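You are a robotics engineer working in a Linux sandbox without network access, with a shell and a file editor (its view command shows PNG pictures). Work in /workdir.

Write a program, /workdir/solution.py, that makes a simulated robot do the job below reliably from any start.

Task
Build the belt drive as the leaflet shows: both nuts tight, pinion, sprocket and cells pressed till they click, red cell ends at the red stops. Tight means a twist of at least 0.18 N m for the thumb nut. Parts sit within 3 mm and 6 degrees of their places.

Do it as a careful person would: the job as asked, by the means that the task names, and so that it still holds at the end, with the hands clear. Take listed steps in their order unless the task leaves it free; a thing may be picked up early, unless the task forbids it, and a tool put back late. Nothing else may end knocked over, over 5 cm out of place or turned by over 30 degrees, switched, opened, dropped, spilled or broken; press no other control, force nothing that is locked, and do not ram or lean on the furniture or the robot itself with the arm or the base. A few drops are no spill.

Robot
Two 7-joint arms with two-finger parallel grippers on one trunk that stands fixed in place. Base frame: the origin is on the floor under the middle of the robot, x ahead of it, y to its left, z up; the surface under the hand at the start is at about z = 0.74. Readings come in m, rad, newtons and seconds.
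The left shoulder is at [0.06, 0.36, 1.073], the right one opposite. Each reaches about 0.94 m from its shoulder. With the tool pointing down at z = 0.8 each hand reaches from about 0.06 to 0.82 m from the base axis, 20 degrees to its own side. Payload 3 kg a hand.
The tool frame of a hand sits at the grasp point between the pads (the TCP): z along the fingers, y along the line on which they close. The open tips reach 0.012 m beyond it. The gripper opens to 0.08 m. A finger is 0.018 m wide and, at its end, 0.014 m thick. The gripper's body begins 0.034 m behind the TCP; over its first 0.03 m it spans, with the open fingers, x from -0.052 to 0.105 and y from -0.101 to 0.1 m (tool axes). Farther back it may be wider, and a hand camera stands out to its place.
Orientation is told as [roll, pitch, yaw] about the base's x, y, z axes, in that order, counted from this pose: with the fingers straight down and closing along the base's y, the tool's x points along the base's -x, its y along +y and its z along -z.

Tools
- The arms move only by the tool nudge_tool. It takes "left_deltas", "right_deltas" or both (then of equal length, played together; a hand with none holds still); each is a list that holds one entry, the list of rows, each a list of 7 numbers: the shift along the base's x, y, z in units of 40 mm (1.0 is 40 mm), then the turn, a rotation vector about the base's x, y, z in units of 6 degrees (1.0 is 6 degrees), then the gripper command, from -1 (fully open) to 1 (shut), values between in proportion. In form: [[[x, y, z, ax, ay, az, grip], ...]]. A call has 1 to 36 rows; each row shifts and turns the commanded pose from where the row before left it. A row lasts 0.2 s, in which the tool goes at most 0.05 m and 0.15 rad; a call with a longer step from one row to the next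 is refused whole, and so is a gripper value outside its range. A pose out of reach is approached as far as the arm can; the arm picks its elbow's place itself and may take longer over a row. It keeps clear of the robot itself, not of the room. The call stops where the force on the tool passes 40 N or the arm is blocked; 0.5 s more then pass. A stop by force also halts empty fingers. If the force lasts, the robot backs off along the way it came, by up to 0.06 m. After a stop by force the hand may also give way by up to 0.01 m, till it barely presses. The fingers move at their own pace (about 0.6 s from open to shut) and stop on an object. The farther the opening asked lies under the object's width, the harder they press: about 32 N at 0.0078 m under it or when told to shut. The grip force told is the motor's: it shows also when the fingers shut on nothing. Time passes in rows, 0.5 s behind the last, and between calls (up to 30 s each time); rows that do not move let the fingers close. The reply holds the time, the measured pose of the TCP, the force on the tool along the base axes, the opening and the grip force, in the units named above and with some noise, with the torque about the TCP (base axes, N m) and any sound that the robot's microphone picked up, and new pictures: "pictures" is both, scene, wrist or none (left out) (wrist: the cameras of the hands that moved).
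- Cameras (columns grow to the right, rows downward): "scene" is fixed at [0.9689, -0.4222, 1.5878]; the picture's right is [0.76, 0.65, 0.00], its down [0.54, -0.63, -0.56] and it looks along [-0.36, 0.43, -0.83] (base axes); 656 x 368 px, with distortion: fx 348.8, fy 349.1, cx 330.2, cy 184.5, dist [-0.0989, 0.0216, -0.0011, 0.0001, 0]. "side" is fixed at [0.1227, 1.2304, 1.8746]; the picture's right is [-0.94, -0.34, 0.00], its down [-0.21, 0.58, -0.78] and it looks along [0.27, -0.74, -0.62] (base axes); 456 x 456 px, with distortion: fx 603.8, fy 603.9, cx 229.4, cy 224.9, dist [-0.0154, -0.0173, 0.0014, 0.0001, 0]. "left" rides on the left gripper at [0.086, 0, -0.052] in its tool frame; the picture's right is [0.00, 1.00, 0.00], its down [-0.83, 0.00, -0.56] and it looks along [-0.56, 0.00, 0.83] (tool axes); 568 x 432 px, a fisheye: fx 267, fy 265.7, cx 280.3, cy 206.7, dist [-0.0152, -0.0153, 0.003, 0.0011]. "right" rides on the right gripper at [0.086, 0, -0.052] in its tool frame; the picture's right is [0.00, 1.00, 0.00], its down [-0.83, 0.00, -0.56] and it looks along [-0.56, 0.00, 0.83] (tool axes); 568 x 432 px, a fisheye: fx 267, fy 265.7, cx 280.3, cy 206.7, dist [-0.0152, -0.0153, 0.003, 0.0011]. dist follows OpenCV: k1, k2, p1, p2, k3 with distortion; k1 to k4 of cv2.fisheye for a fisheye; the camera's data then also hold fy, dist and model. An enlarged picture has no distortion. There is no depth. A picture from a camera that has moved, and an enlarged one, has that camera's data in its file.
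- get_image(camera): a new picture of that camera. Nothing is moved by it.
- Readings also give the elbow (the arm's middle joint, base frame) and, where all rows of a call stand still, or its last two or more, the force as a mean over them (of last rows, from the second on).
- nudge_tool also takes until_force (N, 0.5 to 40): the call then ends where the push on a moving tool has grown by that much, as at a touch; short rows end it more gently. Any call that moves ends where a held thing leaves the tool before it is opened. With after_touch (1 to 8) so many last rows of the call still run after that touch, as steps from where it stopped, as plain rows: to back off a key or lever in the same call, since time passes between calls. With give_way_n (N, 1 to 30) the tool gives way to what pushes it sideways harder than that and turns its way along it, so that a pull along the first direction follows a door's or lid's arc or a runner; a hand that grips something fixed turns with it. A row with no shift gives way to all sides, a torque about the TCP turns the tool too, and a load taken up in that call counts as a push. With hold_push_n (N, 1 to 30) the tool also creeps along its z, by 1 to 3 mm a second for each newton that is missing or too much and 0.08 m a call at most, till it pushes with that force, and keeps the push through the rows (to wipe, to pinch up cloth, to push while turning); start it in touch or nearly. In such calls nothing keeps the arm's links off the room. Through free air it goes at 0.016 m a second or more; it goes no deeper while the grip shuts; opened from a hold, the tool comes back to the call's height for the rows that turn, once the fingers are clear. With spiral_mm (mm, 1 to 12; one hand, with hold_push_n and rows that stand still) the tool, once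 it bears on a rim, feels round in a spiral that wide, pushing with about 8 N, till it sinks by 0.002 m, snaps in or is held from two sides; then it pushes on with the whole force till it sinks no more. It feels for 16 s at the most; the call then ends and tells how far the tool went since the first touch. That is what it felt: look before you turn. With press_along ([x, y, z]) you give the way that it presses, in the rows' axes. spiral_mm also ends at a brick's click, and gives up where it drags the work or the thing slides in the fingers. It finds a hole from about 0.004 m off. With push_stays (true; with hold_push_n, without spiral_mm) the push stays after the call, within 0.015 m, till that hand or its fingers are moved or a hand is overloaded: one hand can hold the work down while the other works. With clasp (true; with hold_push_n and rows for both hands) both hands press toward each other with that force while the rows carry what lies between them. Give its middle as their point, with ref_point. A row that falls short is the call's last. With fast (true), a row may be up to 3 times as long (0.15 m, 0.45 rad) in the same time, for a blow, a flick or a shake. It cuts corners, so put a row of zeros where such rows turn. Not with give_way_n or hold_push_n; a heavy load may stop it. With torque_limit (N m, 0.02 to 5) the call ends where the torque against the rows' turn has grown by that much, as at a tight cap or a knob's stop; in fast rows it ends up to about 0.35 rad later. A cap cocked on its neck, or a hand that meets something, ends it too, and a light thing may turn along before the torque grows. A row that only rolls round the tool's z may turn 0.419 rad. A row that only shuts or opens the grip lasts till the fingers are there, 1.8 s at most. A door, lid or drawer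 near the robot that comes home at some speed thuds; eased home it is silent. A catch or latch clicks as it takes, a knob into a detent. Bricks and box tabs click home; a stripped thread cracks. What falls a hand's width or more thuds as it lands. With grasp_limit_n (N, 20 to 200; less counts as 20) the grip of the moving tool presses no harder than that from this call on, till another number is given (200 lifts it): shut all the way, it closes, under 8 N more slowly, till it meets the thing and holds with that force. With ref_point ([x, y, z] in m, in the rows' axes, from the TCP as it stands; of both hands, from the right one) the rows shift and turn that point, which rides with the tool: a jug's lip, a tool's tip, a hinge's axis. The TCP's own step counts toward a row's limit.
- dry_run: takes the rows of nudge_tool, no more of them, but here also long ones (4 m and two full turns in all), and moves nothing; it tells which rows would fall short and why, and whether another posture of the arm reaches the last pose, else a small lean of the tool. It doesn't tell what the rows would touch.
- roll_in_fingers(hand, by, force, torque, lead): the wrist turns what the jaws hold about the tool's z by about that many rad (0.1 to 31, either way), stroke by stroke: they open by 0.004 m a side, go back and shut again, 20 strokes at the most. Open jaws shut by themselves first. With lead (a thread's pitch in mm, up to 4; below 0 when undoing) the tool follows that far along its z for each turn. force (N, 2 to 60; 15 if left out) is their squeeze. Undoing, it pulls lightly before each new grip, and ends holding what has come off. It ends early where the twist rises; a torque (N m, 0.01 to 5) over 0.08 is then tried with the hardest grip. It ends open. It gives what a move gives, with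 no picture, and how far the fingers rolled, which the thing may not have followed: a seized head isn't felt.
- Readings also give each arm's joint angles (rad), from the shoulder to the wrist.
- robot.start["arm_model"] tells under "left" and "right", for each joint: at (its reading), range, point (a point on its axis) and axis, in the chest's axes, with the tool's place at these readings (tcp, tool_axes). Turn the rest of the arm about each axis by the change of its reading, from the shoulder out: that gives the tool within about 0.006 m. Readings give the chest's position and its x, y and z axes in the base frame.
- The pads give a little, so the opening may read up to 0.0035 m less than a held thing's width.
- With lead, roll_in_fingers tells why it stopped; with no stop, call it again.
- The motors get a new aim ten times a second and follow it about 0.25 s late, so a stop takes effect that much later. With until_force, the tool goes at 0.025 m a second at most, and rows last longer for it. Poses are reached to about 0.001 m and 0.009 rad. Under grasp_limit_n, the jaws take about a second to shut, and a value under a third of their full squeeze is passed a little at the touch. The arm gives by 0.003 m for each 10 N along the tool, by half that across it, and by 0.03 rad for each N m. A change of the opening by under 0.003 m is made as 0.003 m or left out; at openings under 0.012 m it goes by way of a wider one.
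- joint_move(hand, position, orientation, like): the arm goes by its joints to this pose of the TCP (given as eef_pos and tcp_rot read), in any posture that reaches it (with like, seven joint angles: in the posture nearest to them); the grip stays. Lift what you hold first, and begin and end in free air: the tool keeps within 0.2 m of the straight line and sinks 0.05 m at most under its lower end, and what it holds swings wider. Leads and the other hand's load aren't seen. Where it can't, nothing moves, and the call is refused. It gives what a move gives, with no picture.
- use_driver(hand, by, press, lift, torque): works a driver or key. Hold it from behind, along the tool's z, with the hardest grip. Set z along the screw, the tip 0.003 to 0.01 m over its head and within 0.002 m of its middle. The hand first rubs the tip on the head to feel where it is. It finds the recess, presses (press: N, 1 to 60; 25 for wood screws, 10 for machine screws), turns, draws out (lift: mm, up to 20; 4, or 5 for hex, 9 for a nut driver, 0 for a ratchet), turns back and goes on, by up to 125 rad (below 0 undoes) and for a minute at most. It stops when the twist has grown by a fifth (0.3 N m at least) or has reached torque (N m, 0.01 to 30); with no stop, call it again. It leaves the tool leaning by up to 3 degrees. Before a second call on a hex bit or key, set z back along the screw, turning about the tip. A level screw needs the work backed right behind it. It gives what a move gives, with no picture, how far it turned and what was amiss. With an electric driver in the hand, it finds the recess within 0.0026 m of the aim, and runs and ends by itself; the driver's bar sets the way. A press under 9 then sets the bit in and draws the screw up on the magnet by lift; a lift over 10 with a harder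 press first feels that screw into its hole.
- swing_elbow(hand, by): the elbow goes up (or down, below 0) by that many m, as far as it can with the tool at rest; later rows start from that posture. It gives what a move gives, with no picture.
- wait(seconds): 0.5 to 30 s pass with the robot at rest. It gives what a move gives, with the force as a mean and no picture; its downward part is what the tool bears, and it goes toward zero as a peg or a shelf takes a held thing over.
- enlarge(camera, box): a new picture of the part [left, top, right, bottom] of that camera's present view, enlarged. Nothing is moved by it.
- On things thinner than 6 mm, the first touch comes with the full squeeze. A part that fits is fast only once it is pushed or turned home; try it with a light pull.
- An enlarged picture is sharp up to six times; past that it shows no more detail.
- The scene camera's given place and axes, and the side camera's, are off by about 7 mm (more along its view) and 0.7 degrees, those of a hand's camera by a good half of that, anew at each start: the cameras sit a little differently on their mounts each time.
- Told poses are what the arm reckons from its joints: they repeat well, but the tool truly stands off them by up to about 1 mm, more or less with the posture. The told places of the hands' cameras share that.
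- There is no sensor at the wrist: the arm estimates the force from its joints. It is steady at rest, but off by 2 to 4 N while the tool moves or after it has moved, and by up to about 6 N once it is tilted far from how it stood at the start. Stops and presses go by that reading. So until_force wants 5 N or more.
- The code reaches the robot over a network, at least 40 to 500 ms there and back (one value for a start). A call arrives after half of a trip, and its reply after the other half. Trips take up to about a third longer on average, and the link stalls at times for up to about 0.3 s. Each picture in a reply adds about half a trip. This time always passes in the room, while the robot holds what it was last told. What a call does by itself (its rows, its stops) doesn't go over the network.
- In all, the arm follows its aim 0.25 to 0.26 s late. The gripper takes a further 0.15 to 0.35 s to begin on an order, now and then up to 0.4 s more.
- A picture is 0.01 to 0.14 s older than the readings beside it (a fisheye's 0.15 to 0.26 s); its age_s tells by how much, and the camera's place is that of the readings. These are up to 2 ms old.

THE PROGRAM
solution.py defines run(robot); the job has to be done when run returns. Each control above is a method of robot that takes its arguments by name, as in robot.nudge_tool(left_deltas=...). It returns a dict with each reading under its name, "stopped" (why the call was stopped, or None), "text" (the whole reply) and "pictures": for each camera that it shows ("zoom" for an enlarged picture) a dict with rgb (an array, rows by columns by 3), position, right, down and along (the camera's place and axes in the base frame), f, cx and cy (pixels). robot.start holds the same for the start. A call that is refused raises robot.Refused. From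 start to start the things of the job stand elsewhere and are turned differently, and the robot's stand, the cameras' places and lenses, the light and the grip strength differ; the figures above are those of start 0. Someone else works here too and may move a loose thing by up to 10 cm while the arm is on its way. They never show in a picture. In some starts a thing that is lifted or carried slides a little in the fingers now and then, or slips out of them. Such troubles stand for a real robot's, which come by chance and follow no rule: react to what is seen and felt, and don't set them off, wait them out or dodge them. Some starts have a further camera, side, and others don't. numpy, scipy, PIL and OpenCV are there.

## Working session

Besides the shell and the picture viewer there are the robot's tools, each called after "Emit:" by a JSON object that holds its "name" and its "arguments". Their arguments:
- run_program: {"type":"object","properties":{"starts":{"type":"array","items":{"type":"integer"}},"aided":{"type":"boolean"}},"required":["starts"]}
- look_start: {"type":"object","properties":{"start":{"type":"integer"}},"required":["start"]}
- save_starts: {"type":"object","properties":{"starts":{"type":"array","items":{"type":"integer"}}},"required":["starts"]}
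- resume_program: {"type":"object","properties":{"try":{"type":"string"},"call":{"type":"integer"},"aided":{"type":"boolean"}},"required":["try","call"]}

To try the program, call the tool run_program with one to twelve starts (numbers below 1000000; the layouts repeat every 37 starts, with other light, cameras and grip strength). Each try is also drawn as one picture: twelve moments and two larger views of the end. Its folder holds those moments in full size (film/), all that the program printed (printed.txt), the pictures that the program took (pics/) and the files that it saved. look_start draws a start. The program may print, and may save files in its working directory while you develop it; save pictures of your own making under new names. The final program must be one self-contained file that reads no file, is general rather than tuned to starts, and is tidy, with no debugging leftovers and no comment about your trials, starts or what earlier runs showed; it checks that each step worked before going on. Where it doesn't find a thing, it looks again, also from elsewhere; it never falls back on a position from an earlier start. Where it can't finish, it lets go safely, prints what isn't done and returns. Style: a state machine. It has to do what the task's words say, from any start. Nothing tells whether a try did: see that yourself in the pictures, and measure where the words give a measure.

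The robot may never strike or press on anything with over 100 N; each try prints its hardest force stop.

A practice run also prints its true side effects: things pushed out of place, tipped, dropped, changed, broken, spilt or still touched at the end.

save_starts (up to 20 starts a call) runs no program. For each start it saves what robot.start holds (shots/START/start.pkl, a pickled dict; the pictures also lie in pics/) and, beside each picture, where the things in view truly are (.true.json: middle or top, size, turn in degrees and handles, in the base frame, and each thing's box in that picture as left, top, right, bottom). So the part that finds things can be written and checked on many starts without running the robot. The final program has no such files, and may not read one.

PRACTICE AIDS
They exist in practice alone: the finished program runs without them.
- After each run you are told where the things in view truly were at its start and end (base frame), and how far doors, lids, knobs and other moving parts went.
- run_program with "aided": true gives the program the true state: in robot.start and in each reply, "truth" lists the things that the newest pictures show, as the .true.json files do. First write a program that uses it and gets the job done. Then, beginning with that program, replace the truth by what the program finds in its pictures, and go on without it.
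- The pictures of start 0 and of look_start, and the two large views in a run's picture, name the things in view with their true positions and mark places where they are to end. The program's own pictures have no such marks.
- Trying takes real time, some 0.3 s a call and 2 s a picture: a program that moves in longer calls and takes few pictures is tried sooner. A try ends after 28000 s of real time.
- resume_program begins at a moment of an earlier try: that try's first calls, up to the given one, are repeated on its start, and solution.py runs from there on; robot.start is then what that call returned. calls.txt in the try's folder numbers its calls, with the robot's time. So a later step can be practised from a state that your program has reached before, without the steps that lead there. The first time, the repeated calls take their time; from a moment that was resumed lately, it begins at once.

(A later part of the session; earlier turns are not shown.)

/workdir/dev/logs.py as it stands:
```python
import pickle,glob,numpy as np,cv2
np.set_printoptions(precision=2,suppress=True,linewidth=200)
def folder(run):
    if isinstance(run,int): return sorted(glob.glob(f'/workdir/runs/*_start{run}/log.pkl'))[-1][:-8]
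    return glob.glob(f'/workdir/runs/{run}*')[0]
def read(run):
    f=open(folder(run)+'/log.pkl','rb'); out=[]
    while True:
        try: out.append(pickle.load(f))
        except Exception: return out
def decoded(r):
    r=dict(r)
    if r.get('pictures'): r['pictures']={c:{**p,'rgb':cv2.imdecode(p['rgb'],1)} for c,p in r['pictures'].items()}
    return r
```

Emit:
{"name": "run_program", "arguments": {"starts": [9,24,17,5,29,1,4,8,14,16,21], "aided": true}}

```text
start 9: the program ran to its end; ended at 1830 s after 893 calls; force stops 0; side effects: none; picture: runs/019_start9/film.png
truly, at the start (base frame, m): can motor middle [0.498, -0.047, 0.754], turned -92.0 degrees; white bush middle [0.793, 0.237, 0.762], turned -19.0 degrees; white gear middle [0.658, -0.339, 0.757], turned -107.0 degrees; yellow bush middle [0.715, 0.143, 0.766], turned -72.0 degrees; yellow gear middle [0.68, -0.227, 0.765], turned -90.0 degrees; blue bush middle [0.818, -0.088, 0.77], turned -86.0 degrees; blue gear middle [0.524, -0.203, 0.764], turned -83.0 degrees; gear bridge middle [0.78, -0.057, 0.761], turned -90.0 degrees; motor pinion middle [0.595, 0.168, 0.762], turned -90.0 degrees; thumb nut middle [0.754, 0.077, 0.756], turned -132.0 degrees; thumb nut middle [0.837, 0.136, 0.747], turned -78.0 degrees; chain sprocket middle [0.553, -0.327, 0.756], turned 154.0 degrees; cell middle [0.735, -0.203, 0.756], turned 65.0 degrees; cell middle [0.809, -0.383, 0.756], turned -14.0 degrees; drive plate middle [0.658, -0.057, 0.792], turned -90.0 degrees; belt drive work board middle [0.68, -0.057, 0.751], turned -90.0 degrees
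truly, at the end (base frame, m): can motor middle [0.684, 0.001, 0.774], turned -19.0 degrees; white bush middle [0.684, -0.031, 0.774], turned -18.0 degrees; white gear middle [0.683, -0.03, 0.795], turned -130.0 degrees; yellow bush middle [0.684, -0.063, 0.778], turned -70.0 degrees; yellow gear middle [0.684, -0.063, 0.803], turned -68.0 degrees; blue bush middle [0.684, -0.099, 0.782], turned -87.0 degrees; blue gear middle [0.684, -0.099, 0.82], turned -94.0 degrees; gear bridge middle [0.684, -0.057, 0.819], turned -90.0 degrees; motor pinion middle [0.684, 0.001, 0.791], turned 149.0 degrees; thumb nut middle [0.683, 0.031, 0.829], turned -151.0 degrees; thumb nut middle [0.684, -0.145, 0.829], turned 127.0 degrees; chain sprocket middle [0.684, -0.099, 0.835], turned 153.0 degrees; cell middle [0.618, -0.095, 0.771], turned -90.0 degrees; cell middle [0.618, -0.019, 0.771], turned -90.0 degrees; blue t-shirt middle [0.782, -0.537, 0.775], its own corners (two of the hem, then the upper outer ends) [[0.705, -0.544, 0.745], [0.777, -0.535, 0.745], [0.833, -0.638, 0.745], [0.728, -0.462, 0.745]], the middle of its top edge [0.868, -0.561, 0.749], 20% lying open; laundry basket middle [0.78, -0.55, 0.78], turned -90.0 degrees
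There seems to be no way to take the cell.
There seems to be no way to take the cell.
There seems to be no way to take the cell.
The cell is no longer where it was.
The cell is no longer where it was.
The cell is no longer where it was.
There seems to be no way to take the cell.
The white gear is not on its seat.
The thumb nut is no longer where it was.

start 24: the program ran to its end; ended at 306 s after 134 calls; force stops 0; side effects: none; picture: runs/019_start24/film.png
truly, at the start (base frame, m): can motor middle [0.546, -0.075, 0.771], turned -86.0 degrees; white bush middle [0.736, 0.246, 0.762], turned -2.0 degrees; white gear middle [0.516, -0.272, 0.753], turned -33.0 degrees; yellow bush middle [0.703, 0.078, 0.766], turned -161.0 degrees; yellow gear middle [0.684, -0.276, 0.757], turned -118.0 degrees; blue bush middle [0.763, 0.091, 0.77], turned -118.0 degrees; blue gear middle [0.595, -0.227, 0.774], turned -90.0 degrees; gear bridge middle [0.78, -0.057, 0.761], turned -90.0 degrees; motor pinion middle [0.595, 0.168, 0.762], turned -90.0 degrees; thumb nut middle [0.843, 0.043, 0.747], turned -179.0 degrees; thumb nut middle [0.714, 0.137, 0.756], turned 90.0 degrees; chain sprocket middle [0.595, -0.312, 0.764], turned -90.0 degrees; cell middle [0.808, -0.243, 0.756], turned -149.0 degrees; cell middle [0.864, -0.388, 0.747], turned -113.0 degrees; drive plate middle [0.658, -0.057, 0.792], turned -90.0 degrees; belt drive work board middle [0.68, -0.057, 0.751], turned -90.0 degrees
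truly, at the end (base frame, m): can motor middle [0.546, -0.075, 0.771], turned -86.0 degrees; white bush middle [0.736, 0.246, 0.762], turned -2.0 degrees; white gear middle [0.516, -0.272, 0.753], turned -33.0 degrees; yellow bush middle [0.703, 0.078, 0.766], turned -161.0 degrees; yellow gear middle [0.684, -0.276, 0.757], turned -118.0 degrees; blue bush middle [0.763, 0.091, 0.77], turned -118.0 degrees; blue gear middle [0.595, -0.227, 0.774], turned -90.0 degrees; gear bridge middle [0.78, -0.057, 0.761], turned -90.0 degrees; motor pinion middle [0.595, 0.168, 0.762], turned -90.0 degrees; thumb nut middle [0.843, 0.043, 0.747], turned -179.0 degrees; thumb nut middle [0.714, 0.137, 0.756], turned 90.0 degrees; chain sprocket middle [0.595, -0.312, 0.764], turned -90.0 degrees; cell middle [0.618, -0.095, 0.771], turned -90.0 degrees; cell middle [0.864, -0.388, 0.747], turned -113.0 degrees; blue t-shirt middle [0.782, -0.537, 0.775], its own corners (two of the hem, then the upper outer ends) [[0.705, -0.544, 0.745], [0.777, -0.535, 0.745], [0.833, -0.638, 0.745], [0.728, -0.462, 0.745]], the middle of its top edge [0.868, -0.561, 0.749], 20% lying open; laundry basket middle [0.78, -0.55, 0.78], turned -90.0 degrees
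There seems to be no way to take the cell.
There seems to be no way to take the cell.
There seems to be no way to take the cell.
The cell is not to be found.
Not done: press the second cell in.
Not done: set the motor in its well.
Not done: press the pinion on.
Not done: put the white bush on.
Not done: put the yellow bush on.
Not done: put the blue bush on.
Not done: put the white gear on.
Not done: put the yellow gear on.
Not done: put the blue gear on.
Not done: put the bridge on.
Not done: tighten the first nut.
Not done: tighten the second nut.
Not done: press the sprocket on.

start 17: the program ran to its end; ended at 675 s after 354 calls; force stops 0; side effects: none; picture: runs/019_start17/film.png
truly, at the start (base frame, m): can motor middle [0.54, -0.029, 0.771], turned 58.0 degrees; white bush middle [0.521, 0.3, 0.746], turned -111.0 degrees; white gear middle [0.692, -0.237, 0.761], turned 127.0 degrees; yellow bush middle [0.78, 0.252, 0.766], turned 172.0 degrees; yellow gear middle [0.712, -0.12, 0.761], turned -176.0 degrees; blue bush middle [0.844, 0.153, 0.761], turned -99.0 degrees; blue gear middle [0.554, -0.137, 0.766], turned 20.0 degrees; gear bridge middle [0.78, 0.043, 0.761], turned -90.0 degrees; motor pinion middle [0.595, 0.268, 0.762], turned -90.0 degrees; thumb nut middle [0.757, 0.207, 0.756], turned 167.0 degrees; thumb nut middle [0.73, 0.268, 0.756], turned -90.0 degrees; chain sprocket middle [0.579, -0.253, 0.756], turned -144.0 degrees; cell middle [0.793, -0.18, 0.756], turned 79.0 degrees; cell middle [0.809, -0.255, 0.756], turned 134.0 degrees; blue t-shirt middle [0.783, -0.437, 0.775], its own corners (two of the hem, then the upper outer ends) [[0.705, -0.444, 0.745], [0.777, -0.434, 0.745], [0.834,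 -0.538, 0.745], [0.729, -0.361, 0.745]], the middle of its top edge [0.868, -0.461, 0.749], 20% lying open; drive plate middle [0.658, 0.043, 0.792], turned -90.0 degrees
truly, at the end (base frame, m): can motor middle [0.684, 0.101, 0.774], turned 132.0 degrees; white bush middle [0.684, 0.069, 0.774], turned -68.0 degrees; white gear middle [0.692, -0.237, 0.761], turned 127.0 degrees; yellow bush middle [0.78, 0.252, 0.766], turned 172.0 degrees; yellow gear middle [0.712, -0.12, 0.761], turned -176.0 degrees; blue bush middle [0.844, 0.153, 0.761], turned -99.0 degrees; blue gear middle [0.554, -0.137, 0.766], turned 20.0 degrees; gear bridge middle [0.78, 0.043, 0.761], turned -90.0 degrees; motor pinion middle [0.684, 0.101, 0.791], turned 150.0 degrees; thumb nut middle [0.757, 0.207, 0.756], turned 167.0 degrees; thumb nut middle [0.73, 0.268, 0.756], turned -90.0 degrees; chain sprocket middle [0.579, -0.253, 0.756], turned -144.0 degrees; cell middle [0.618, 0.005, 0.771], turned -90.0 degrees; cell middle [0.618, 0.081, 0.771], turned -90.0 degrees; blue t-shirt middle [0.783, -0.437, 0.775], its own corners (two of the hem, then the upper outer ends) [[0.705, -0.444, 0.745], [0.777, -0.434, 0.745], [0.834, -0.538, 0.745], [0.729, -0.361, 0.745]], the middle of its top edge [0.868, -0.461, 0.749], 20% lying open; laundry basket middle [0.78, -0.45, 0.78], turned -90.0 degrees
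The white bush is not on its seat.
There seems to be no way to take the white bush.
The white bush is not to be found.
Not done: put the white bush on.
Not done: put the yellow bush on.
Not done: put the blue bush on.
Not done: put the white gear on.
Not done: put the yellow gear on.
Not done: put the blue gear on.
Not done: put the bridge on.
Not done: tighten the first nut.
Not done: tighten the second nut.
Not done: press the sprocket on.

start 5: the program ran to its end; ended at 1574 s after 749 calls; force stops 0; side effects: none; picture: runs/019_start5/film.png
truly, at the start (base frame, m): can motor middle [0.494, 0.112, 0.762], turned 142.0 degrees; white bush middle [0.516, 0.329, 0.753], turned 104.0 degrees; white gear middle [0.671, -0.271, 0.757], turned 59.0 degrees; yellow bush middle [0.741, 0.175, 0.766], turned -178.0 degrees; yellow gear middle [0.671, -0.099, 0.761], turned -5.0 degrees; blue bush middle [0.662, 0.247, 0.77], turned -90.0 degrees; blue gear middle [0.512, -0.105, 0.762], turned 125.0 degrees; gear bridge middle [0.78, 0.043, 0.761], turned -90.0 degrees; motor pinion middle [0.595, 0.268, 0.762], turned -90.0 degrees; thumb nut middle [0.834, 0.149, 0.752], turned 99.0 degrees; thumb nut middle [0.833, 0.26, 0.751], turned 75.0 degrees; chain sprocket middle [0.595, -0.212, 0.764], turned -90.0 degrees; cell middle [0.848, -0.174, 0.747], turned -136.0 degrees; cell middle [0.714, -0.188, 0.756], turned 126.0 degrees; blue t-shirt middle [0.782, -0.437, 0.775], its own corners (two of the hem, then the upper outer ends) [[0.705, -0.444, 0.745], [0.777, -0.435, 0.745], [0.833, -0.538, 0.745], [0.728, -0.362, 0.745]], the middle of its top edge [0.868, -0.461, 0.749], 20% lying open; drive plate middle [0.658, 0.043,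 0.792], turned -90.0 degrees
truly, at the end (base frame, m): can motor middle [0.685, 0.101, 0.774], turned 137.0 degrees; white bush middle [0.684, 0.069, 0.774], turned 103.0 degrees; white gear middle [0.684, 0.069, 0.795], turned 166.0 degrees; yellow bush middle [0.684, 0.037, 0.778], turned -176.0 degrees; yellow gear middle [0.685, 0.037, 0.803], turned 158.0 degrees; blue bush middle [0.684, 0.001, 0.782], turned -90.0 degrees; blue gear middle [0.684, 0.001, 0.82], turned 93.0 degrees; gear bridge middle [0.685, 0.043, 0.819], turned -90.0 degrees; motor pinion middle [0.685, 0.101, 0.791], turned 135.0 degrees; thumb nut middle [0.684, -0.045, 0.829], turned 70.0 degrees; thumb nut middle [0.685, 0.131, 0.829], turned 27.0 degrees; chain sprocket middle [0.684, 0.001, 0.835], turned -90.0 degrees; cell middle [0.618, 0.081, 0.771], turned -90.0 degrees; cell middle [0.618, 0.005, 0.771], turned -90.0 degrees; blue t-shirt middle [0.782, -0.437, 0.775], its own corners (two of the hem, then the upper outer ends) [[0.705, -0.444, 0.745], [0.777, -0.435, 0.745], [0.833, -0.538, 0.745], [0.728, -0.362, 0.745]], the middle of its top edge [0.868, -0.461, 0.749], 20% lying open; laundry basket middle [0.78, -0.45, 0.78], turned -90.0 degrees
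There seems to be no way to take the cell.
The bridge is not on its seat.
The nut is not yet tight.
The nut is not yet tight.

start 29: the program ran to its end; ended at 111 s after 69 calls; force stops 14, the hardest at 48 N; side effects: none; picture: runs/019_start29/film.png
truly, at the start (base frame, m): can motor middle [0.542, 0.172, 0.754], turned 91.0 degrees; white bush middle [0.772, 0.452, 0.753], turned 21.0 degrees; white gear middle [0.694, -0.149, 0.757], turned 162.0 degrees; yellow bush middle [0.742, 0.241, 0.766], turned -70.0 degrees; yellow gear middle [0.706, -0.065, 0.762], turned -129.0 degrees; blue bush middle [0.777, 0.223, 0.77], turned -131.0 degrees; blue gear middle [0.565, -0.05, 0.762], turned 87.0 degrees; gear bridge middle [0.83, 0.093, 0.761], turned -90.0 degrees; motor pinion middle [0.645, 0.318, 0.762], turned -90.0 degrees; thumb nut middle [0.768, 0.284, 0.756], turned 94.0 degrees; thumb nut middle [0.848, 0.313, 0.756], turned -113.0 degrees; chain sprocket middle [0.577, -0.203, 0.754], turned -142.0 degrees; cell middle [0.86, -0.11, 0.756], turned 15.0 degrees; cell middle [0.795, -0.242, 0.756], turned 173.0 degrees; drive plate middle [0.708, 0.093, 0.792], turned -90.0 degrees; belt drive work board middle [0.73, 0.093, 0.751], turned -90.0 degrees
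truly, at the end (base frame, m): can motor middle [0.542, 0.172, 0.754], turned 91.0 degrees; white bush middle [0.772, 0.452, 0.753], turned 21.0 degrees; white gear middle [0.694, -0.149, 0.757], turned 162.0 degrees; yellow bush middle [0.742, 0.241, 0.766], turned -70.0 degrees; yellow gear middle [0.706, -0.065, 0.762], turned -129.0 degrees; blue bush middle [0.777, 0.223, 0.77], turned -131.0 degrees; blue gear middle [0.565, -0.05, 0.762], turned 87.0 degrees; gear bridge middle [0.83, 0.093, 0.761], turned -90.0 degrees; motor pinion middle [0.645, 0.318, 0.762], turned -90.0 degrees; thumb nut middle [0.768, 0.284, 0.756], turned 94.0 degrees; thumb nut middle [0.848, 0.313, 0.756], turned -113.0 degrees; chain sprocket middle [0.577, -0.203, 0.754], turned -142.0 degrees; cell middle [0.86, -0.11, 0.756], turned 15.0 degrees; cell middle [0.795, -0.242, 0.756], turned 173.0 degrees; blue t-shirt middle [0.832, -0.387, 0.775], its own corners (two of the hem, then the upper outer ends) [[0.755, -0.394, 0.745], [0.827, -0.385, 0.745], [0.883, -0.488, 0.745], [0.778, -0.312, 0.745]], the middle of its top edge [0.918, -0.411, 0.749], 20% lying open; laundry basket middle [0.83, -0.4, 0.78], turned -90.0 degrees
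Trouble in 'survey': the right arm was stopped: stopped in row 11 (right hand): the force 
Trouble in 'survey': the right arm was stopped: stopped in row 11 (right hand): the force 
Trouble in 'survey': the right arm was stopped: stopped in row 11 (right hand): the force 
Trouble in 'survey': the right arm was stopped: stopped in row 11 (right hand): the force 
Trouble in 'survey': the right arm was stopped: stopped in row 11 (right hand): the force 
Trouble in 'survey': the right arm was stopped: stopped in row 11 (right hand): the force 
Trouble in 'survey': the right arm was stopped: stopped in row 11 (right hand): the force 
Trouble in 'survey': the right arm was stopped: stopped in row 11 (right hand): the force 
Trouble in 'survey': the right arm was stopped: stopped in row 11 (right hand): the force 
Trouble in 'survey': the right arm was stopped: stopped in row 11 (right hand): the force 
Trouble in 'survey': the right arm was stopped: stopped in row 11 (right hand): the force 
Trouble in 'survey': the right arm was stopped: stopped in row 11 (right hand): the force 
Trouble in 'survey': the right arm was stopped: stopped in row 11 (right hand): the force 
Not done: press the first cell in.
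Not done: press the second cell in.
Not done: set the motor in its well.
Not done: press the pinion on.
Not done: put the white bush on.
Not done: put the yellow bush on.
Not done: put the blue bush on.
Not done: put the white gear on.
Not done: put the yellow gear on.
Not done: put the blue gear on.
Not done: put the bridge on.
Not done: tighten the first nut.
Not done: tighten the second nut.
Not done: press the sprocket on.

start 1: the program ran to its end; ended at 193 s after 94 calls; force stops 0; side effects: none; picture: runs/019_start1/film.png
truly, at the start (base frame, m): can motor middle [0.446, 0.143, 0.762], turned 44.0 degrees; white bush middle [0.69, 0.374, 0.762], turned -77.0 degrees; white gear middle [0.697, -0.25, 0.757], turned 51.0 degrees; yellow bush middle [0.842, 0.122, 0.757], turned -149.0 degrees; yellow gear middle [0.651, -0.11, 0.757], turned 47.0 degrees; blue bush middle [0.806, 0.27, 0.77], turned 100.0 degrees; blue gear middle [0.559, -0.124, 0.77], turned -117.0 degrees; gear bridge middle [0.78, 0.043, 0.761], turned -90.0 degrees; motor pinion middle [0.595, 0.268, 0.762], turned -90.0 degrees; thumb nut middle [0.838, 0.212, 0.747], turned 156.0 degrees; thumb nut middle [0.708, 0.264, 0.756], turned -76.0 degrees; chain sprocket middle [0.579, -0.265, 0.756], turned 81.0 degrees; cell middle [0.862, -0.146, 0.747], turned -83.0 degrees; cell middle [0.791, -0.294, 0.756], turned 154.0 degrees; blue t-shirt middle [0.782, -0.437, 0.775], its own corners (two of the hem, then the upper outer ends) [[0.705, -0.444, 0.745], [0.777, -0.435, 0.745], [0.833, -0.538, 0.745], [0.728, -0.362, 0.745]], the middle of its top edge [0.868, -0.461, 0.749], 20% lying open; laundry basket middle [0.78, -0.45, 0.78], turned -90.0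 degrees
truly, at the end (base frame, m): can motor middle [0.446, 0.143, 0.762], turned 44.0 degrees; white bush middle [0.69, 0.374, 0.762], turned -77.0 degrees; white gear middle [0.697, -0.25, 0.757], turned 51.0 degrees; yellow bush middle [0.842, 0.122, 0.757], turned -149.0 degrees; yellow gear middle [0.651, -0.11, 0.757], turned 47.0 degrees; blue bush middle [0.806, 0.27, 0.77], turned 100.0 degrees; blue gear middle [0.559, -0.124, 0.77], turned -117.0 degrees; gear bridge middle [0.78, 0.043, 0.761], turned -90.0 degrees; motor pinion middle [0.595, 0.268, 0.762], turned -90.0 degrees; thumb nut middle [0.838, 0.212, 0.747], turned 156.0 degrees; thumb nut middle [0.708, 0.264, 0.756], turned -76.0 degrees; chain sprocket middle [0.579, -0.265, 0.756], turned 81.0 degrees; cell middle [0.862, -0.146, 0.747], turned -83.0 degrees; cell middle [0.791, -0.294, 0.756], turned 154.0 degrees; blue t-shirt middle [0.782, -0.437, 0.775], its own corners (two of the hem, then the upper outer ends) [[0.705, -0.444, 0.745], [0.777, -0.435, 0.745], [0.833, -0.538, 0.745], [0.728, -0.362, 0.745]], the middle of its top edge [0.868, -0.461, 0.749], 20% lying open; laundry basket middle [0.78, -0.45, 0.78], turned -90.0 degrees
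The cell is no longer where it was.
The cell is no longer where it was.
The cell is no longer where it was.
The cell is no longer where it was.
The cell is no longer where it was.
The cell is not to be found.
Not done: press the first cell in.
Not done: press the second cell in.
Not done: set the motor in its well.
Not done: press the pinion on.
Not done: put the white bush on.
Not done: put the yellow bush on.
Not done: put the blue bush on.
Not done: put the white gear on.
Not done: put the yellow gear on.
Not done: put the blue gear on.
Not done: put the bridge on.
Not done: tighten the first nut.
Not done: tighten the second nut.
Not done: press the sprocket on.

start 4: the program ran to its end; ended at 217 s after 94 calls; force stops 0; side effects: none; picture: runs/019_start4/film.png
truly, at the start (base frame, m): can motor middle [0.561, 0.094, 0.771], turned -48.0 degrees; white bush middle [0.703, 0.312, 0.762], turned 151.0 degrees; white gear middle [0.831, -0.225, 0.755], turned 129.0 degrees; yellow bush middle [0.745, 0.157, 0.766], turned -8.0 degrees; yellow gear middle [0.816, -0.106, 0.757], turned 103.0 degrees; blue bush middle [0.843, 0.149, 0.761], turned -51.0 degrees; blue gear middle [0.539, -0.117, 0.766], turned 90.0 degrees; gear bridge middle [0.78, 0.043, 0.761], turned -90.0 degrees; motor pinion middle [0.595, 0.268, 0.762], turned -90.0 degrees; thumb nut middle [0.819, 0.209, 0.756], turned 177.0 degrees; thumb nut middle [0.742, 0.251, 0.756], turned 178.0 degrees; chain sprocket middle [0.569, -0.223, 0.756], turned -173.0 degrees; cell middle [0.699, -0.113, 0.756], turned -59.0 degrees; cell middle [0.758, -0.287, 0.756], turned -174.0 degrees; drive plate middle [0.658, 0.043, 0.792], turned -90.0 degrees; belt drive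 work board middle [0.68, 0.043, 0.751], turned -90.0 degrees
truly, at the end (base frame, m): can motor middle [0.561, 0.094, 0.771], turned -48.0 degrees; white bush middle [0.703, 0.312, 0.762], turned 151.0 degrees; white gear middle [0.831, -0.225, 0.755], turned 129.0 degrees; yellow bush middle [0.745, 0.157, 0.766], turned -8.0 degrees; yellow gear middle [0.816, -0.106, 0.757], turned 103.0 degrees; blue bush middle [0.843, 0.149, 0.761], turned -51.0 degrees; blue gear middle [0.539, -0.117, 0.766], turned 90.0 degrees; gear bridge middle [0.78, 0.043, 0.761], turned -90.0 degrees; motor pinion middle [0.595, 0.268, 0.762], turned -90.0 degrees; thumb nut middle [0.819, 0.209, 0.756], turned 177.0 degrees; thumb nut middle [0.742, 0.251, 0.756], turned 178.0 degrees; chain sprocket middle [0.569, -0.223, 0.756], turned -173.0 degrees; cell middle [0.699, -0.113, 0.756], turned -59.0 degrees; cell middle [0.758, -0.287, 0.756], turned -174.0 degrees; blue t-shirt middle [0.783, -0.437, 0.775], its own corners (two of the hem, then the upper outer ends) [[0.705, -0.444, 0.745], [0.777, -0.434, 0.745], [0.834, -0.538, 0.745], [0.729, -0.361, 0.745]], the middle of its top edge [0.868, -0.461, 0.749], 20% lying open; laundry basket middle [0.78, -0.45, 0.78], turned -90.0 degrees
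The cell is no longer where it was.
The cell is no longer where it was.
The cell is no longer where it was.
The cell is no longer where it was.
The cell is no longer where it was.
The cell is not to be found.
Not done: press the first cell in.
Not done: press the second cell in.
Not done: set the motor in its well.
Not done: press the pinion on.
Not done: put the white bush on.
Not done: put the yellow bush on.
Not done: put the blue bush on.
Not done: put the white gear on.
Not done: put the yellow gear on.
Not done: put the blue gear on.
Not done: put the bridge on.
Not done: tighten the first nut.
Not done: tighten the second nut.
Not done: press the sprocket on.

start 8: the program ran to its end; ended at 1419 s after 721 calls; force stops 0; side effects: none; picture: runs/019_start8/film.png
truly, at the start (base frame, m): can motor middle [0.56, -0.093, 0.771], turned -125.0 degrees; white bush middle [0.729, 0.32, 0.762], turned -24.0 degrees; white gear middle [0.697, -0.31, 0.757], turned -72.0 degrees; yellow bush middle [0.841, -0.085, 0.757], turned 45.0 degrees; yellow gear middle [0.824, -0.232, 0.757], turned -54.0 degrees; blue bush middle [0.748, 0.114, 0.77], turned -38.0 degrees; blue gear middle [0.539, -0.187, 0.766], turned 33.0 degrees; gear bridge middle [0.78, -0.007, 0.761], turned -90.0 degrees; motor pinion middle [0.595, 0.218, 0.762], turned -90.0 degrees; thumb nut middle [0.817, 0.18, 0.756], turned -84.0 degrees; thumb nut middle [0.687, 0.222, 0.756], turned -10.0 degrees; chain sprocket middle [0.575, -0.315, 0.756], turned 78.0 degrees; cell middle [0.724, -0.172, 0.756], turned 53.0 degrees; cell middle [0.808, -0.333, 0.756], turned -74.0 degrees; drive plate middle [0.658, -0.007, 0.792], turned -90.0 degrees; belt drive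 work board middle [0.68, -0.007, 0.751], turned -90.0 degrees
truly, at the end (base frame, m): can motor middle [0.685, 0.052, 0.774], turned 151.0 degrees; white bush middle [0.684, 0.02, 0.774], turned -20.0 degrees; white gear middle [0.684, 0.02, 0.795], turned 49.0 degrees; yellow bush middle [0.684, -0.012, 0.778], turned 158.0 degrees; yellow gear middle [0.684, -0.012, 0.803], turned -50.0 degrees; blue bush middle [0.684, -0.048, 0.782], turned -37.0 degrees; blue gear middle [0.684, -0.048, 0.82], turned 11.0 degrees; gear bridge middle [0.685, -0.006, 0.819], turned -90.0 degrees; motor pinion middle [0.685, 0.052, 0.791], turned -37.0 degrees; thumb nut middle [0.684, -0.094, 0.829], turned -107.0 degrees; thumb nut middle [0.684, 0.082, 0.829], turned -32.0 degrees; chain sprocket middle [0.684, -0.048, 0.835], turned 74.0 degrees; cell middle [0.618, -0.044, 0.771], turned -90.0 degrees; cell middle [0.618, 0.032, 0.771], turned -90.0 degrees; blue t-shirt middle [0.782, -0.487, 0.775], its own corners (two of the hem, then the upper outer ends) [[0.705, -0.494, 0.745], [0.777, -0.485, 0.745], [0.833, -0.588, 0.745], [0.728, -0.412, 0.745]], the middle of its top edge [0.868, -0.511, 0.749], 20% lying open; laundry basket middle [0.78, -0.5, 0.78], turned -90.0 degrees
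The cell is not on its seat.

start 14: the program ran to its end; ended at 126 s after 98 calls; force stops 0; side effects: none; picture: runs/019_start14/film.png
truly, at the start (base frame, m): can motor middle [0.564, 0.011, 0.771], turned 134.0 degrees; white bush middle [0.739, 0.213, 0.762], turned 129.0 degrees; white gear middle [0.618, -0.33, 0.761], turned 40.0 degrees; yellow bush middle [0.713, 0.133, 0.766], turned 23.0 degrees; yellow gear middle [0.68, -0.227, 0.765], turned -90.0 degrees; blue bush middle [0.66, 0.168, 0.77], turned -90.0 degrees; blue gear middle [0.562, -0.233, 0.77], turned 172.0 degrees; gear bridge middle [0.78, -0.057, 0.761], turned -90.0 degrees; motor pinion middle [0.595, 0.168, 0.762], turned -90.0 degrees; thumb nut middle [0.797, 0.113, 0.756], turned 167.0 degrees; thumb nut middle [0.783, 0.159, 0.756], turned 133.0 degrees; chain sprocket middle [0.517, -0.32, 0.747], turned 15.0 degrees; cell middle [0.755, -0.227, 0.762], turned -90.0 degrees; cell middle [0.789, -0.371, 0.756], turned -2.0 degrees; drive plate middle [0.658, -0.057, 0.792], turned -90.0 degrees; belt drive work board middle [0.68, -0.057, 0.751], turned -90.0 degrees
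truly, at the end (base frame, m): can motor middle [0.564, 0.011, 0.771], turned 134.0 degrees; white bush middle [0.739, 0.213, 0.762], turned 129.0 degrees; white gear middle [0.618, -0.33, 0.761], turned 40.0 degrees; yellow bush middle [0.713, 0.133, 0.766], turned 23.0 degrees; yellow gear middle [0.68, -0.227, 0.765], turned -90.0 degrees; blue bush middle [0.66, 0.168, 0.77], turned -90.0 degrees; blue gear middle [0.562, -0.233, 0.77], turned 172.0 degrees; gear bridge middle [0.78, -0.057, 0.761], turned -90.0 degrees; motor pinion middle [0.595, 0.168, 0.762], turned -90.0 degrees; thumb nut middle [0.797, 0.113, 0.756], turned 167.0 degrees; thumb nut middle [0.783, 0.159, 0.756], turned 133.0 degrees; chain sprocket middle [0.517, -0.32, 0.747], turned 15.0 degrees; cell middle [0.755, -0.227, 0.762], turned -90.0 degrees; cell middle [0.789, -0.371, 0.756], turned -2.0 degrees; blue t-shirt middle [0.783, -0.537, 0.775], its own corners (two of the hem, then the upper outer ends) [[0.705, -0.544, 0.745], [0.777, -0.534, 0.745], [0.834, -0.638, 0.745], [0.729, -0.461, 0.745]], the middle of its top edge [0.868, -0.561, 0.749], 20% lying open; laundry basket middle [0.78, -0.55, 0.78], turned -90.0 degrees
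Trouble in 'survey': the two cameras disagree about the plate.
Trouble in 'find_plate': the left arm did not reach its goal.
Trouble in 'find_plate': the left arm did not reach its goal.
Trouble in 'find_plate': the left arm did not reach its goal.
Trouble in 'find_plate': the left arm did not reach its goal.
Trouble in 'find_plate': the left arm did not reach its goal.
Trouble in 'find_plate': the left arm did not reach its goal.
Trouble in 'find_plate': the left arm did not reach its goal.
Trouble in 'find_plate': the left arm did not reach its goal.
Trouble in 'find_plate': the left arm did not reach its goal.
Trouble in 'find_plate': the left arm did not reach its goal.
Trouble in 'find_plate': the left arm did not reach its goal.
Trouble in 'find_plate': the left arm did not reach its goal.
Not done: press the first cell in.
Not done: press the second cell in.
Not done: set the motor in its well.
Not done: press the pinion on.
Not done: put the white bush on.
Not done: put the yellow bush on.
Not done: put the blue bush on.
Not done: put the white gear on.
Not done: put the yellow gear on.
Not done: put the blue gear on.
Not done: put the bridge on.
Not done: tighten the first nut.
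Not done: tighten the second nut.
Not done: press the sprocket on.

start 16: the program ran to its end; ended at 211 s after 93 calls; force stops 0; side effects: none; picture: runs/019_start16/film.png
truly, at the start (base frame, m): can motor middle [0.562, 0.014, 0.771], turned 155.0 degrees; white bush middle [0.732, 0.312, 0.762], turned -19.0 degrees; white gear middle [0.538, -0.161, 0.757], turned 158.0 degrees; yellow bush middle [0.843, 0.012, 0.746], turned -100.0 degrees; yellow gear middle [0.653, -0.113, 0.761], turned 149.0 degrees; blue bush middle [0.817, 0.198, 0.77], turned -177.0 degrees; blue gear middle [0.662, -0.282, 0.766], turned 177.0 degrees; gear bridge middle [0.78, 0.043, 0.761], turned -90.0 degrees; motor pinion middle [0.595, 0.268, 0.762], turned -90.0 degrees; thumb nut middle [0.796, 0.235, 0.756], turned -100.0 degrees; thumb nut middle [0.702, 0.256, 0.756], turned 20.0 degrees; chain sprocket middle [0.556, -0.247, 0.756], turned -151.0 degrees; cell middle [0.83, -0.119, 0.754], turned 22.0 degrees; cell middle [0.793, -0.279, 0.756], turned -92.0 degrees; drive plate middle [0.658, 0.043, 0.792], turned -90.0 degrees; belt drive work board middle [0.68, 0.043, 0.751], turned -90.0 degrees
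truly, at the end (base frame, m): can motor middle [0.562, 0.014, 0.771], turned 155.0 degrees; white bush middle [0.732, 0.312, 0.762], turned -19.0 degrees; white gear middle [0.538, -0.161, 0.757], turned 158.0 degrees; yellow bush middle [0.843, 0.012, 0.746], turned -100.0 degrees; yellow gear middle [0.653, -0.113, 0.761], turned 149.0 degrees; blue bush middle [0.817, 0.198, 0.77], turned -177.0 degrees; blue gear middle [0.662, -0.282, 0.766], turned 177.0 degrees; gear bridge middle [0.78, 0.043, 0.761], turned -90.0 degrees; motor pinion middle [0.595, 0.268, 0.762], turned -90.0 degrees; thumb nut middle [0.796, 0.235, 0.756], turned -100.0 degrees; thumb nut middle [0.702, 0.256, 0.756], turned 20.0 degrees; chain sprocket middle [0.556, -0.247, 0.756], turned -151.0 degrees; cell middle [0.83, -0.119, 0.754], turned 22.0 degrees; cell middle [0.793, -0.279, 0.756], turned -92.0 degrees; blue t-shirt middle [0.783, -0.437, 0.775], its own corners (two of the hem, then the upper outer ends) [[0.705, -0.444, 0.745], [0.777, -0.434, 0.745], [0.834, -0.538, 0.745], [0.729, -0.361, 0.745]], the middle of its top edge [0.868, -0.461, 0.749], 20% lying open; laundry basket middle [0.78, -0.45, 0.78], turned -90.0 degrees
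The cell is no longer where it was.
The cell is no longer where it was.
The cell is no longer where it was.
The cell is no longer where it was.
The cell is no longer where it was.
The cell is not to be found.
Not done: press the first cell in.
Not done: press the second cell in.
Not done: set the motor in its well.
Not done: press the pinion on.
Not done: put the white bush on.
Not done: put the yellow bush on.
Not done: put the blue bush on.
Not done: put the white gear on.
Not done: put the yellow gear on.
Not done: put the blue gear on.
Not done: put the bridge on.
Not done: tighten the first nut.
Not done: tighten the second nut.
Not done: press the sprocket on.

start 21: the program ran to its end; ended at 130 s after 70 calls; force stops 14, the hardest at 58 N; side effects: none; picture: runs/019_start21/film.png
truly, at the start (base frame, m): can motor middle [0.539, 0.27, 0.771], turned 139.0 degrees; white bush middle [0.688, 0.351, 0.762], turned -72.0 degrees; white gear middle [0.721, -0.169, 0.76], turned -135.0 degrees; yellow bush middle [0.742, 0.179, 0.766], turned 25.0 degrees; yellow gear middle [0.792, -0.045, 0.757], turned 175.0 degrees; blue bush middle [0.767, 0.307, 0.77], turned -156.0 degrees; blue gear middle [0.544, -0.062, 0.766], turned -122.0 degrees; gear bridge middle [0.78, 0.093, 0.761], turned -90.0 degrees; motor pinion middle [0.595, 0.318, 0.762], turned -90.0 degrees; thumb nut middle [0.718, 0.293, 0.756], turned 17.0 degrees; thumb nut middle [0.813, 0.317, 0.756], turned -1.0 degrees; chain sprocket middle [0.585, -0.208, 0.756], turned -141.0 degrees; cell middle [0.81, -0.108, 0.756], turned 51.0 degrees; cell middle [0.887, -0.245, 0.747], turned 58.0 degrees; drive plate middle [0.658, 0.093, 0.792], turned -90.0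 degrees; belt drive work board middle [0.68, 0.093, 0.751], turned -90.0 degrees
truly, at the end (base frame, m): can motor middle [0.539, 0.27, 0.771], turned 139.0 degrees; white bush middle [0.688, 0.351, 0.762], turned -72.0 degrees; white gear middle [0.721, -0.169, 0.76], turned -135.0 degrees; yellow bush middle [0.742, 0.179, 0.766], turned 25.0 degrees; yellow gear middle [0.792, -0.045, 0.757], turned 175.0 degrees; blue bush middle [0.767, 0.307, 0.77], turned -156.0 degrees; blue gear middle [0.544, -0.062, 0.766], turned -122.0 degrees; gear bridge middle [0.78, 0.093, 0.761], turned -90.0 degrees; motor pinion middle [0.595, 0.318, 0.762], turned -90.0 degrees; thumb nut middle [0.718, 0.293, 0.756], turned 17.0 degrees; thumb nut middle [0.813, 0.317, 0.756], turned -1.0 degrees; chain sprocket middle [0.585, -0.208, 0.756], turned -141.0 degrees; cell middle [0.81, -0.108, 0.756], turned 51.0 degrees; cell middle [0.887, -0.245, 0.747], turned 58.0 degrees; blue t-shirt middle [0.782, -0.387, 0.775], its own corners (two of the hem, then the upper outer ends) [[0.705, -0.394, 0.745], [0.777, -0.385, 0.745], [0.833, -0.488, 0.745], [0.728, -0.312, 0.745]], the middle of its top edge [0.868, -0.411, 0.749], 20% lying open; laundry basket middle [0.78, -0.4, 0.78], turned -90.0 degrees
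Trouble in 'survey': the right arm was stopped: stopped in row 11 (right hand): the force 
Trouble in 'survey': the right arm was stopped: stopped in row 11 (right hand): the force 
Trouble in 'survey': the right arm was stopped: stopped in row 11 (right hand): the force 
Trouble in 'survey': the right arm was stopped: stopped in row 11 (right hand): the force 
Trouble in 'survey': the right arm was stopped: stopped in row 11 (right hand): the force 
Trouble in 'survey': the right arm was stopped: stopped in row 11 (right hand): the force 
Trouble in 'survey': the right arm was stopped: stopped in row 11 (right hand): the force 
Trouble in 'survey': the right arm was stopped: stopped in row 11 (right hand): the force 
Trouble in 'survey': the right arm was stopped: stopped in row 11 (right hand): the force 
Trouble in 'survey': the right arm was stopped: stopped in row 11 (right hand): the force 
Trouble in 'survey': the right arm was stopped: stopped in row 11 (right hand): the force 
Trouble in 'survey': the right arm was stopped: stopped in row 11 (right hand): the force 
Trouble in 'survey': the right arm was stopped: stopped in row 11 (right hand): the force 
Not done: press the first cell in.
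Not done: press the second cell in.
Not done: set the motor in its well.
Not done: press the pinion on.
Not done: put the white bush on.
Not done: put the yellow bush on.
Not done: put the blue bush on.
Not done: put the white gear on.
Not done: put the yellow gear on.
Not done: put the blue gear on.
Not done: put the bridge on.
Not done: tighten the first nut.
Not done: tighten the second nut.
Not done: press the sprocket on.
```

```bash
sort -k2 -n /tmp/mem.log | head -2; cd /workdir/dev; for s in 29 21 14 1 4 16; do echo "== $s"; grep -v "^\[.*\(choose\|recover\)" ../runs/019_start$s/spy.txt | head -14 | cut -c1-250 | sed 's/^ *//' | tr '\n' ';' | cut -c1-1000; echo; done; python3 - <<'E'
from logs import *
L=read('019_start29')
for i,(n,k,r,*_) in enumerate(L):
    if r.get('stopped'): print(i); break
E
```

```text
13:09:13 1834 2.46
13:09:28 1839 3.54
== 29
[2] find_plate t0;[6] survey t5;Trouble in 'survey': the right arm was stopped: stopped in row 11 (right hand): the force on the tool passed its limit at 40 N (the readings are from after the stop); the commanded pose is now the measured one.;[7] find_plate t9;[11] survey t13;Trouble in 'survey': the right arm was stopped: stopped in row 11 (right hand): the force on the tool passed its limit at 40 N (the readings are from after the stop); the commanded pose is now the measured one.;[12] find_plate t17;[16] survey t21;Trouble in 'survey': the right arm was stopped: stopped in row 11 (right hand): the force on the tool passed its limit at 40 N (the readings are from after the stop); the commanded pose is now the measured one.;[17] find_plate t25;[21] survey t29;Trouble in 'survey': the right arm was stopped: stopped in row 11 (right hand): the force on the tool passed its limit at 40 N (the readings are from after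 the stop); the commanded pose is now the measured one.;[22] find_plate t3

== 21
[2] find_plate t0;[6] survey t6;Trouble in 'survey': the right arm was stopped: stopped in row 11 (right hand): the force on the tool passed its limit at 40 N (the readings are from after the stop); the commanded pose is now the measured one.;[7] find_plate t11;[11] survey t16;Trouble in 'survey': the right arm was stopped: stopped in row 11 (right hand): the force on the tool passed its limit at 40 N (the readings are from after the stop); the commanded pose is now the measured one.;[12] find_plate t20;[16] survey t25;Trouble in 'survey': the right arm was stopped: stopped in row 11 (right hand): the force on the tool passed its limit at 40 N (the readings are from after the stop); the commanded pose is now the measured one.;[17] find_plate t30;[21] survey t35;Trouble in 'survey': the right arm was stopped: stopped in row 11 (right hand): the force on the tool passed its limit at 40 N (the readings are from after the stop); the commanded pose is now the measured one.;[22] find_plate t

== 14
[2] find_plate t0;[6] survey t4;plate (639.9,-55.6,750.7) 0.15;plate (634.6,-58.9,748.3) 0.15;Trouble in 'survey': the two cameras disagree about the plate.;[48] find_plate t70;Trouble in 'find_plate': the left arm did not reach its goal.;[52] find_plate t81;Trouble in 'find_plate': the left arm did not reach its goal.;[56] find_plate t84;Trouble in 'find_plate': the left arm did not reach its goal.;[60] find_plate t88;Trouble in 'find_plate': the left arm did not reach its goal.;[64] find_plate t92;

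== 1
[2] find_plate t0;[6] survey t4;plate (657.7,43.7,761.1) 0.71;plate (658.7,42.4,763.3) 0.81;missing [];plan right cost 22.1 lean inf skew 26 tilt 15 st 668;[48] inspect t62;seen cell 0.43 at (104.6,-320.0,-6.7) tilt 90.0 moved (-30.8,18.4,-1.7);The cell is no longer where it was.;[53] search_for_part t100;missing [];plan right cost 23.4 lean inf skew 26 tilt 8 st 668;[59] inspect t110;seen cell 0.22 at (127.0,-324.1,10.1) tilt 90.0 moved (-7.4,14.4,16.4);

== 4
[2] find_plate t0;[6] survey t4;plate (657.2,42.9,760.7) 0.82;plate (658.2,43.0,761.5) 0.82;missing [];plan right cost 19.1 lean inf skew 0 tilt 8 st 630;[49] inspect t68;seen cell 0.17 at (86.8,-323.4,13.2) tilt 126.0 moved (-14.0,7.3,17.5);The cell is no longer where it was.;[53] search_for_part t107;missing [];plan right cost 19.1 lean inf skew 0 tilt 8 st 632;[59] inspect t117;seen cell 0.19 at (89.6,-327.5,19.8) tilt 124.5 moved (-11.0,2.9,23.8);

== 16
[2] find_plate t0;[6] survey t4;plate (658.2,43.7,761.3) 0.83;plate (658.9,43.8,762.5) 0.74;missing [];plan right cost 4.4 lean 100 skew 0 tilt 7 st 662;[48] inspect t72;seen cell 0.36 at (136.9,-319.1,-8.4) tilt 90.0 moved (2.1,2.7,-4.2);The cell is no longer where it was.;[52] search_for_part t111;missing [];plan right cost 2.9 lean 90 skew 0 tilt 2 st 660;[58] inspect t122;seen cell 0.15 at (125.3,-333.3,11.4) tilt 77.2 moved (-9.9,-11.2,15.6);

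7
```

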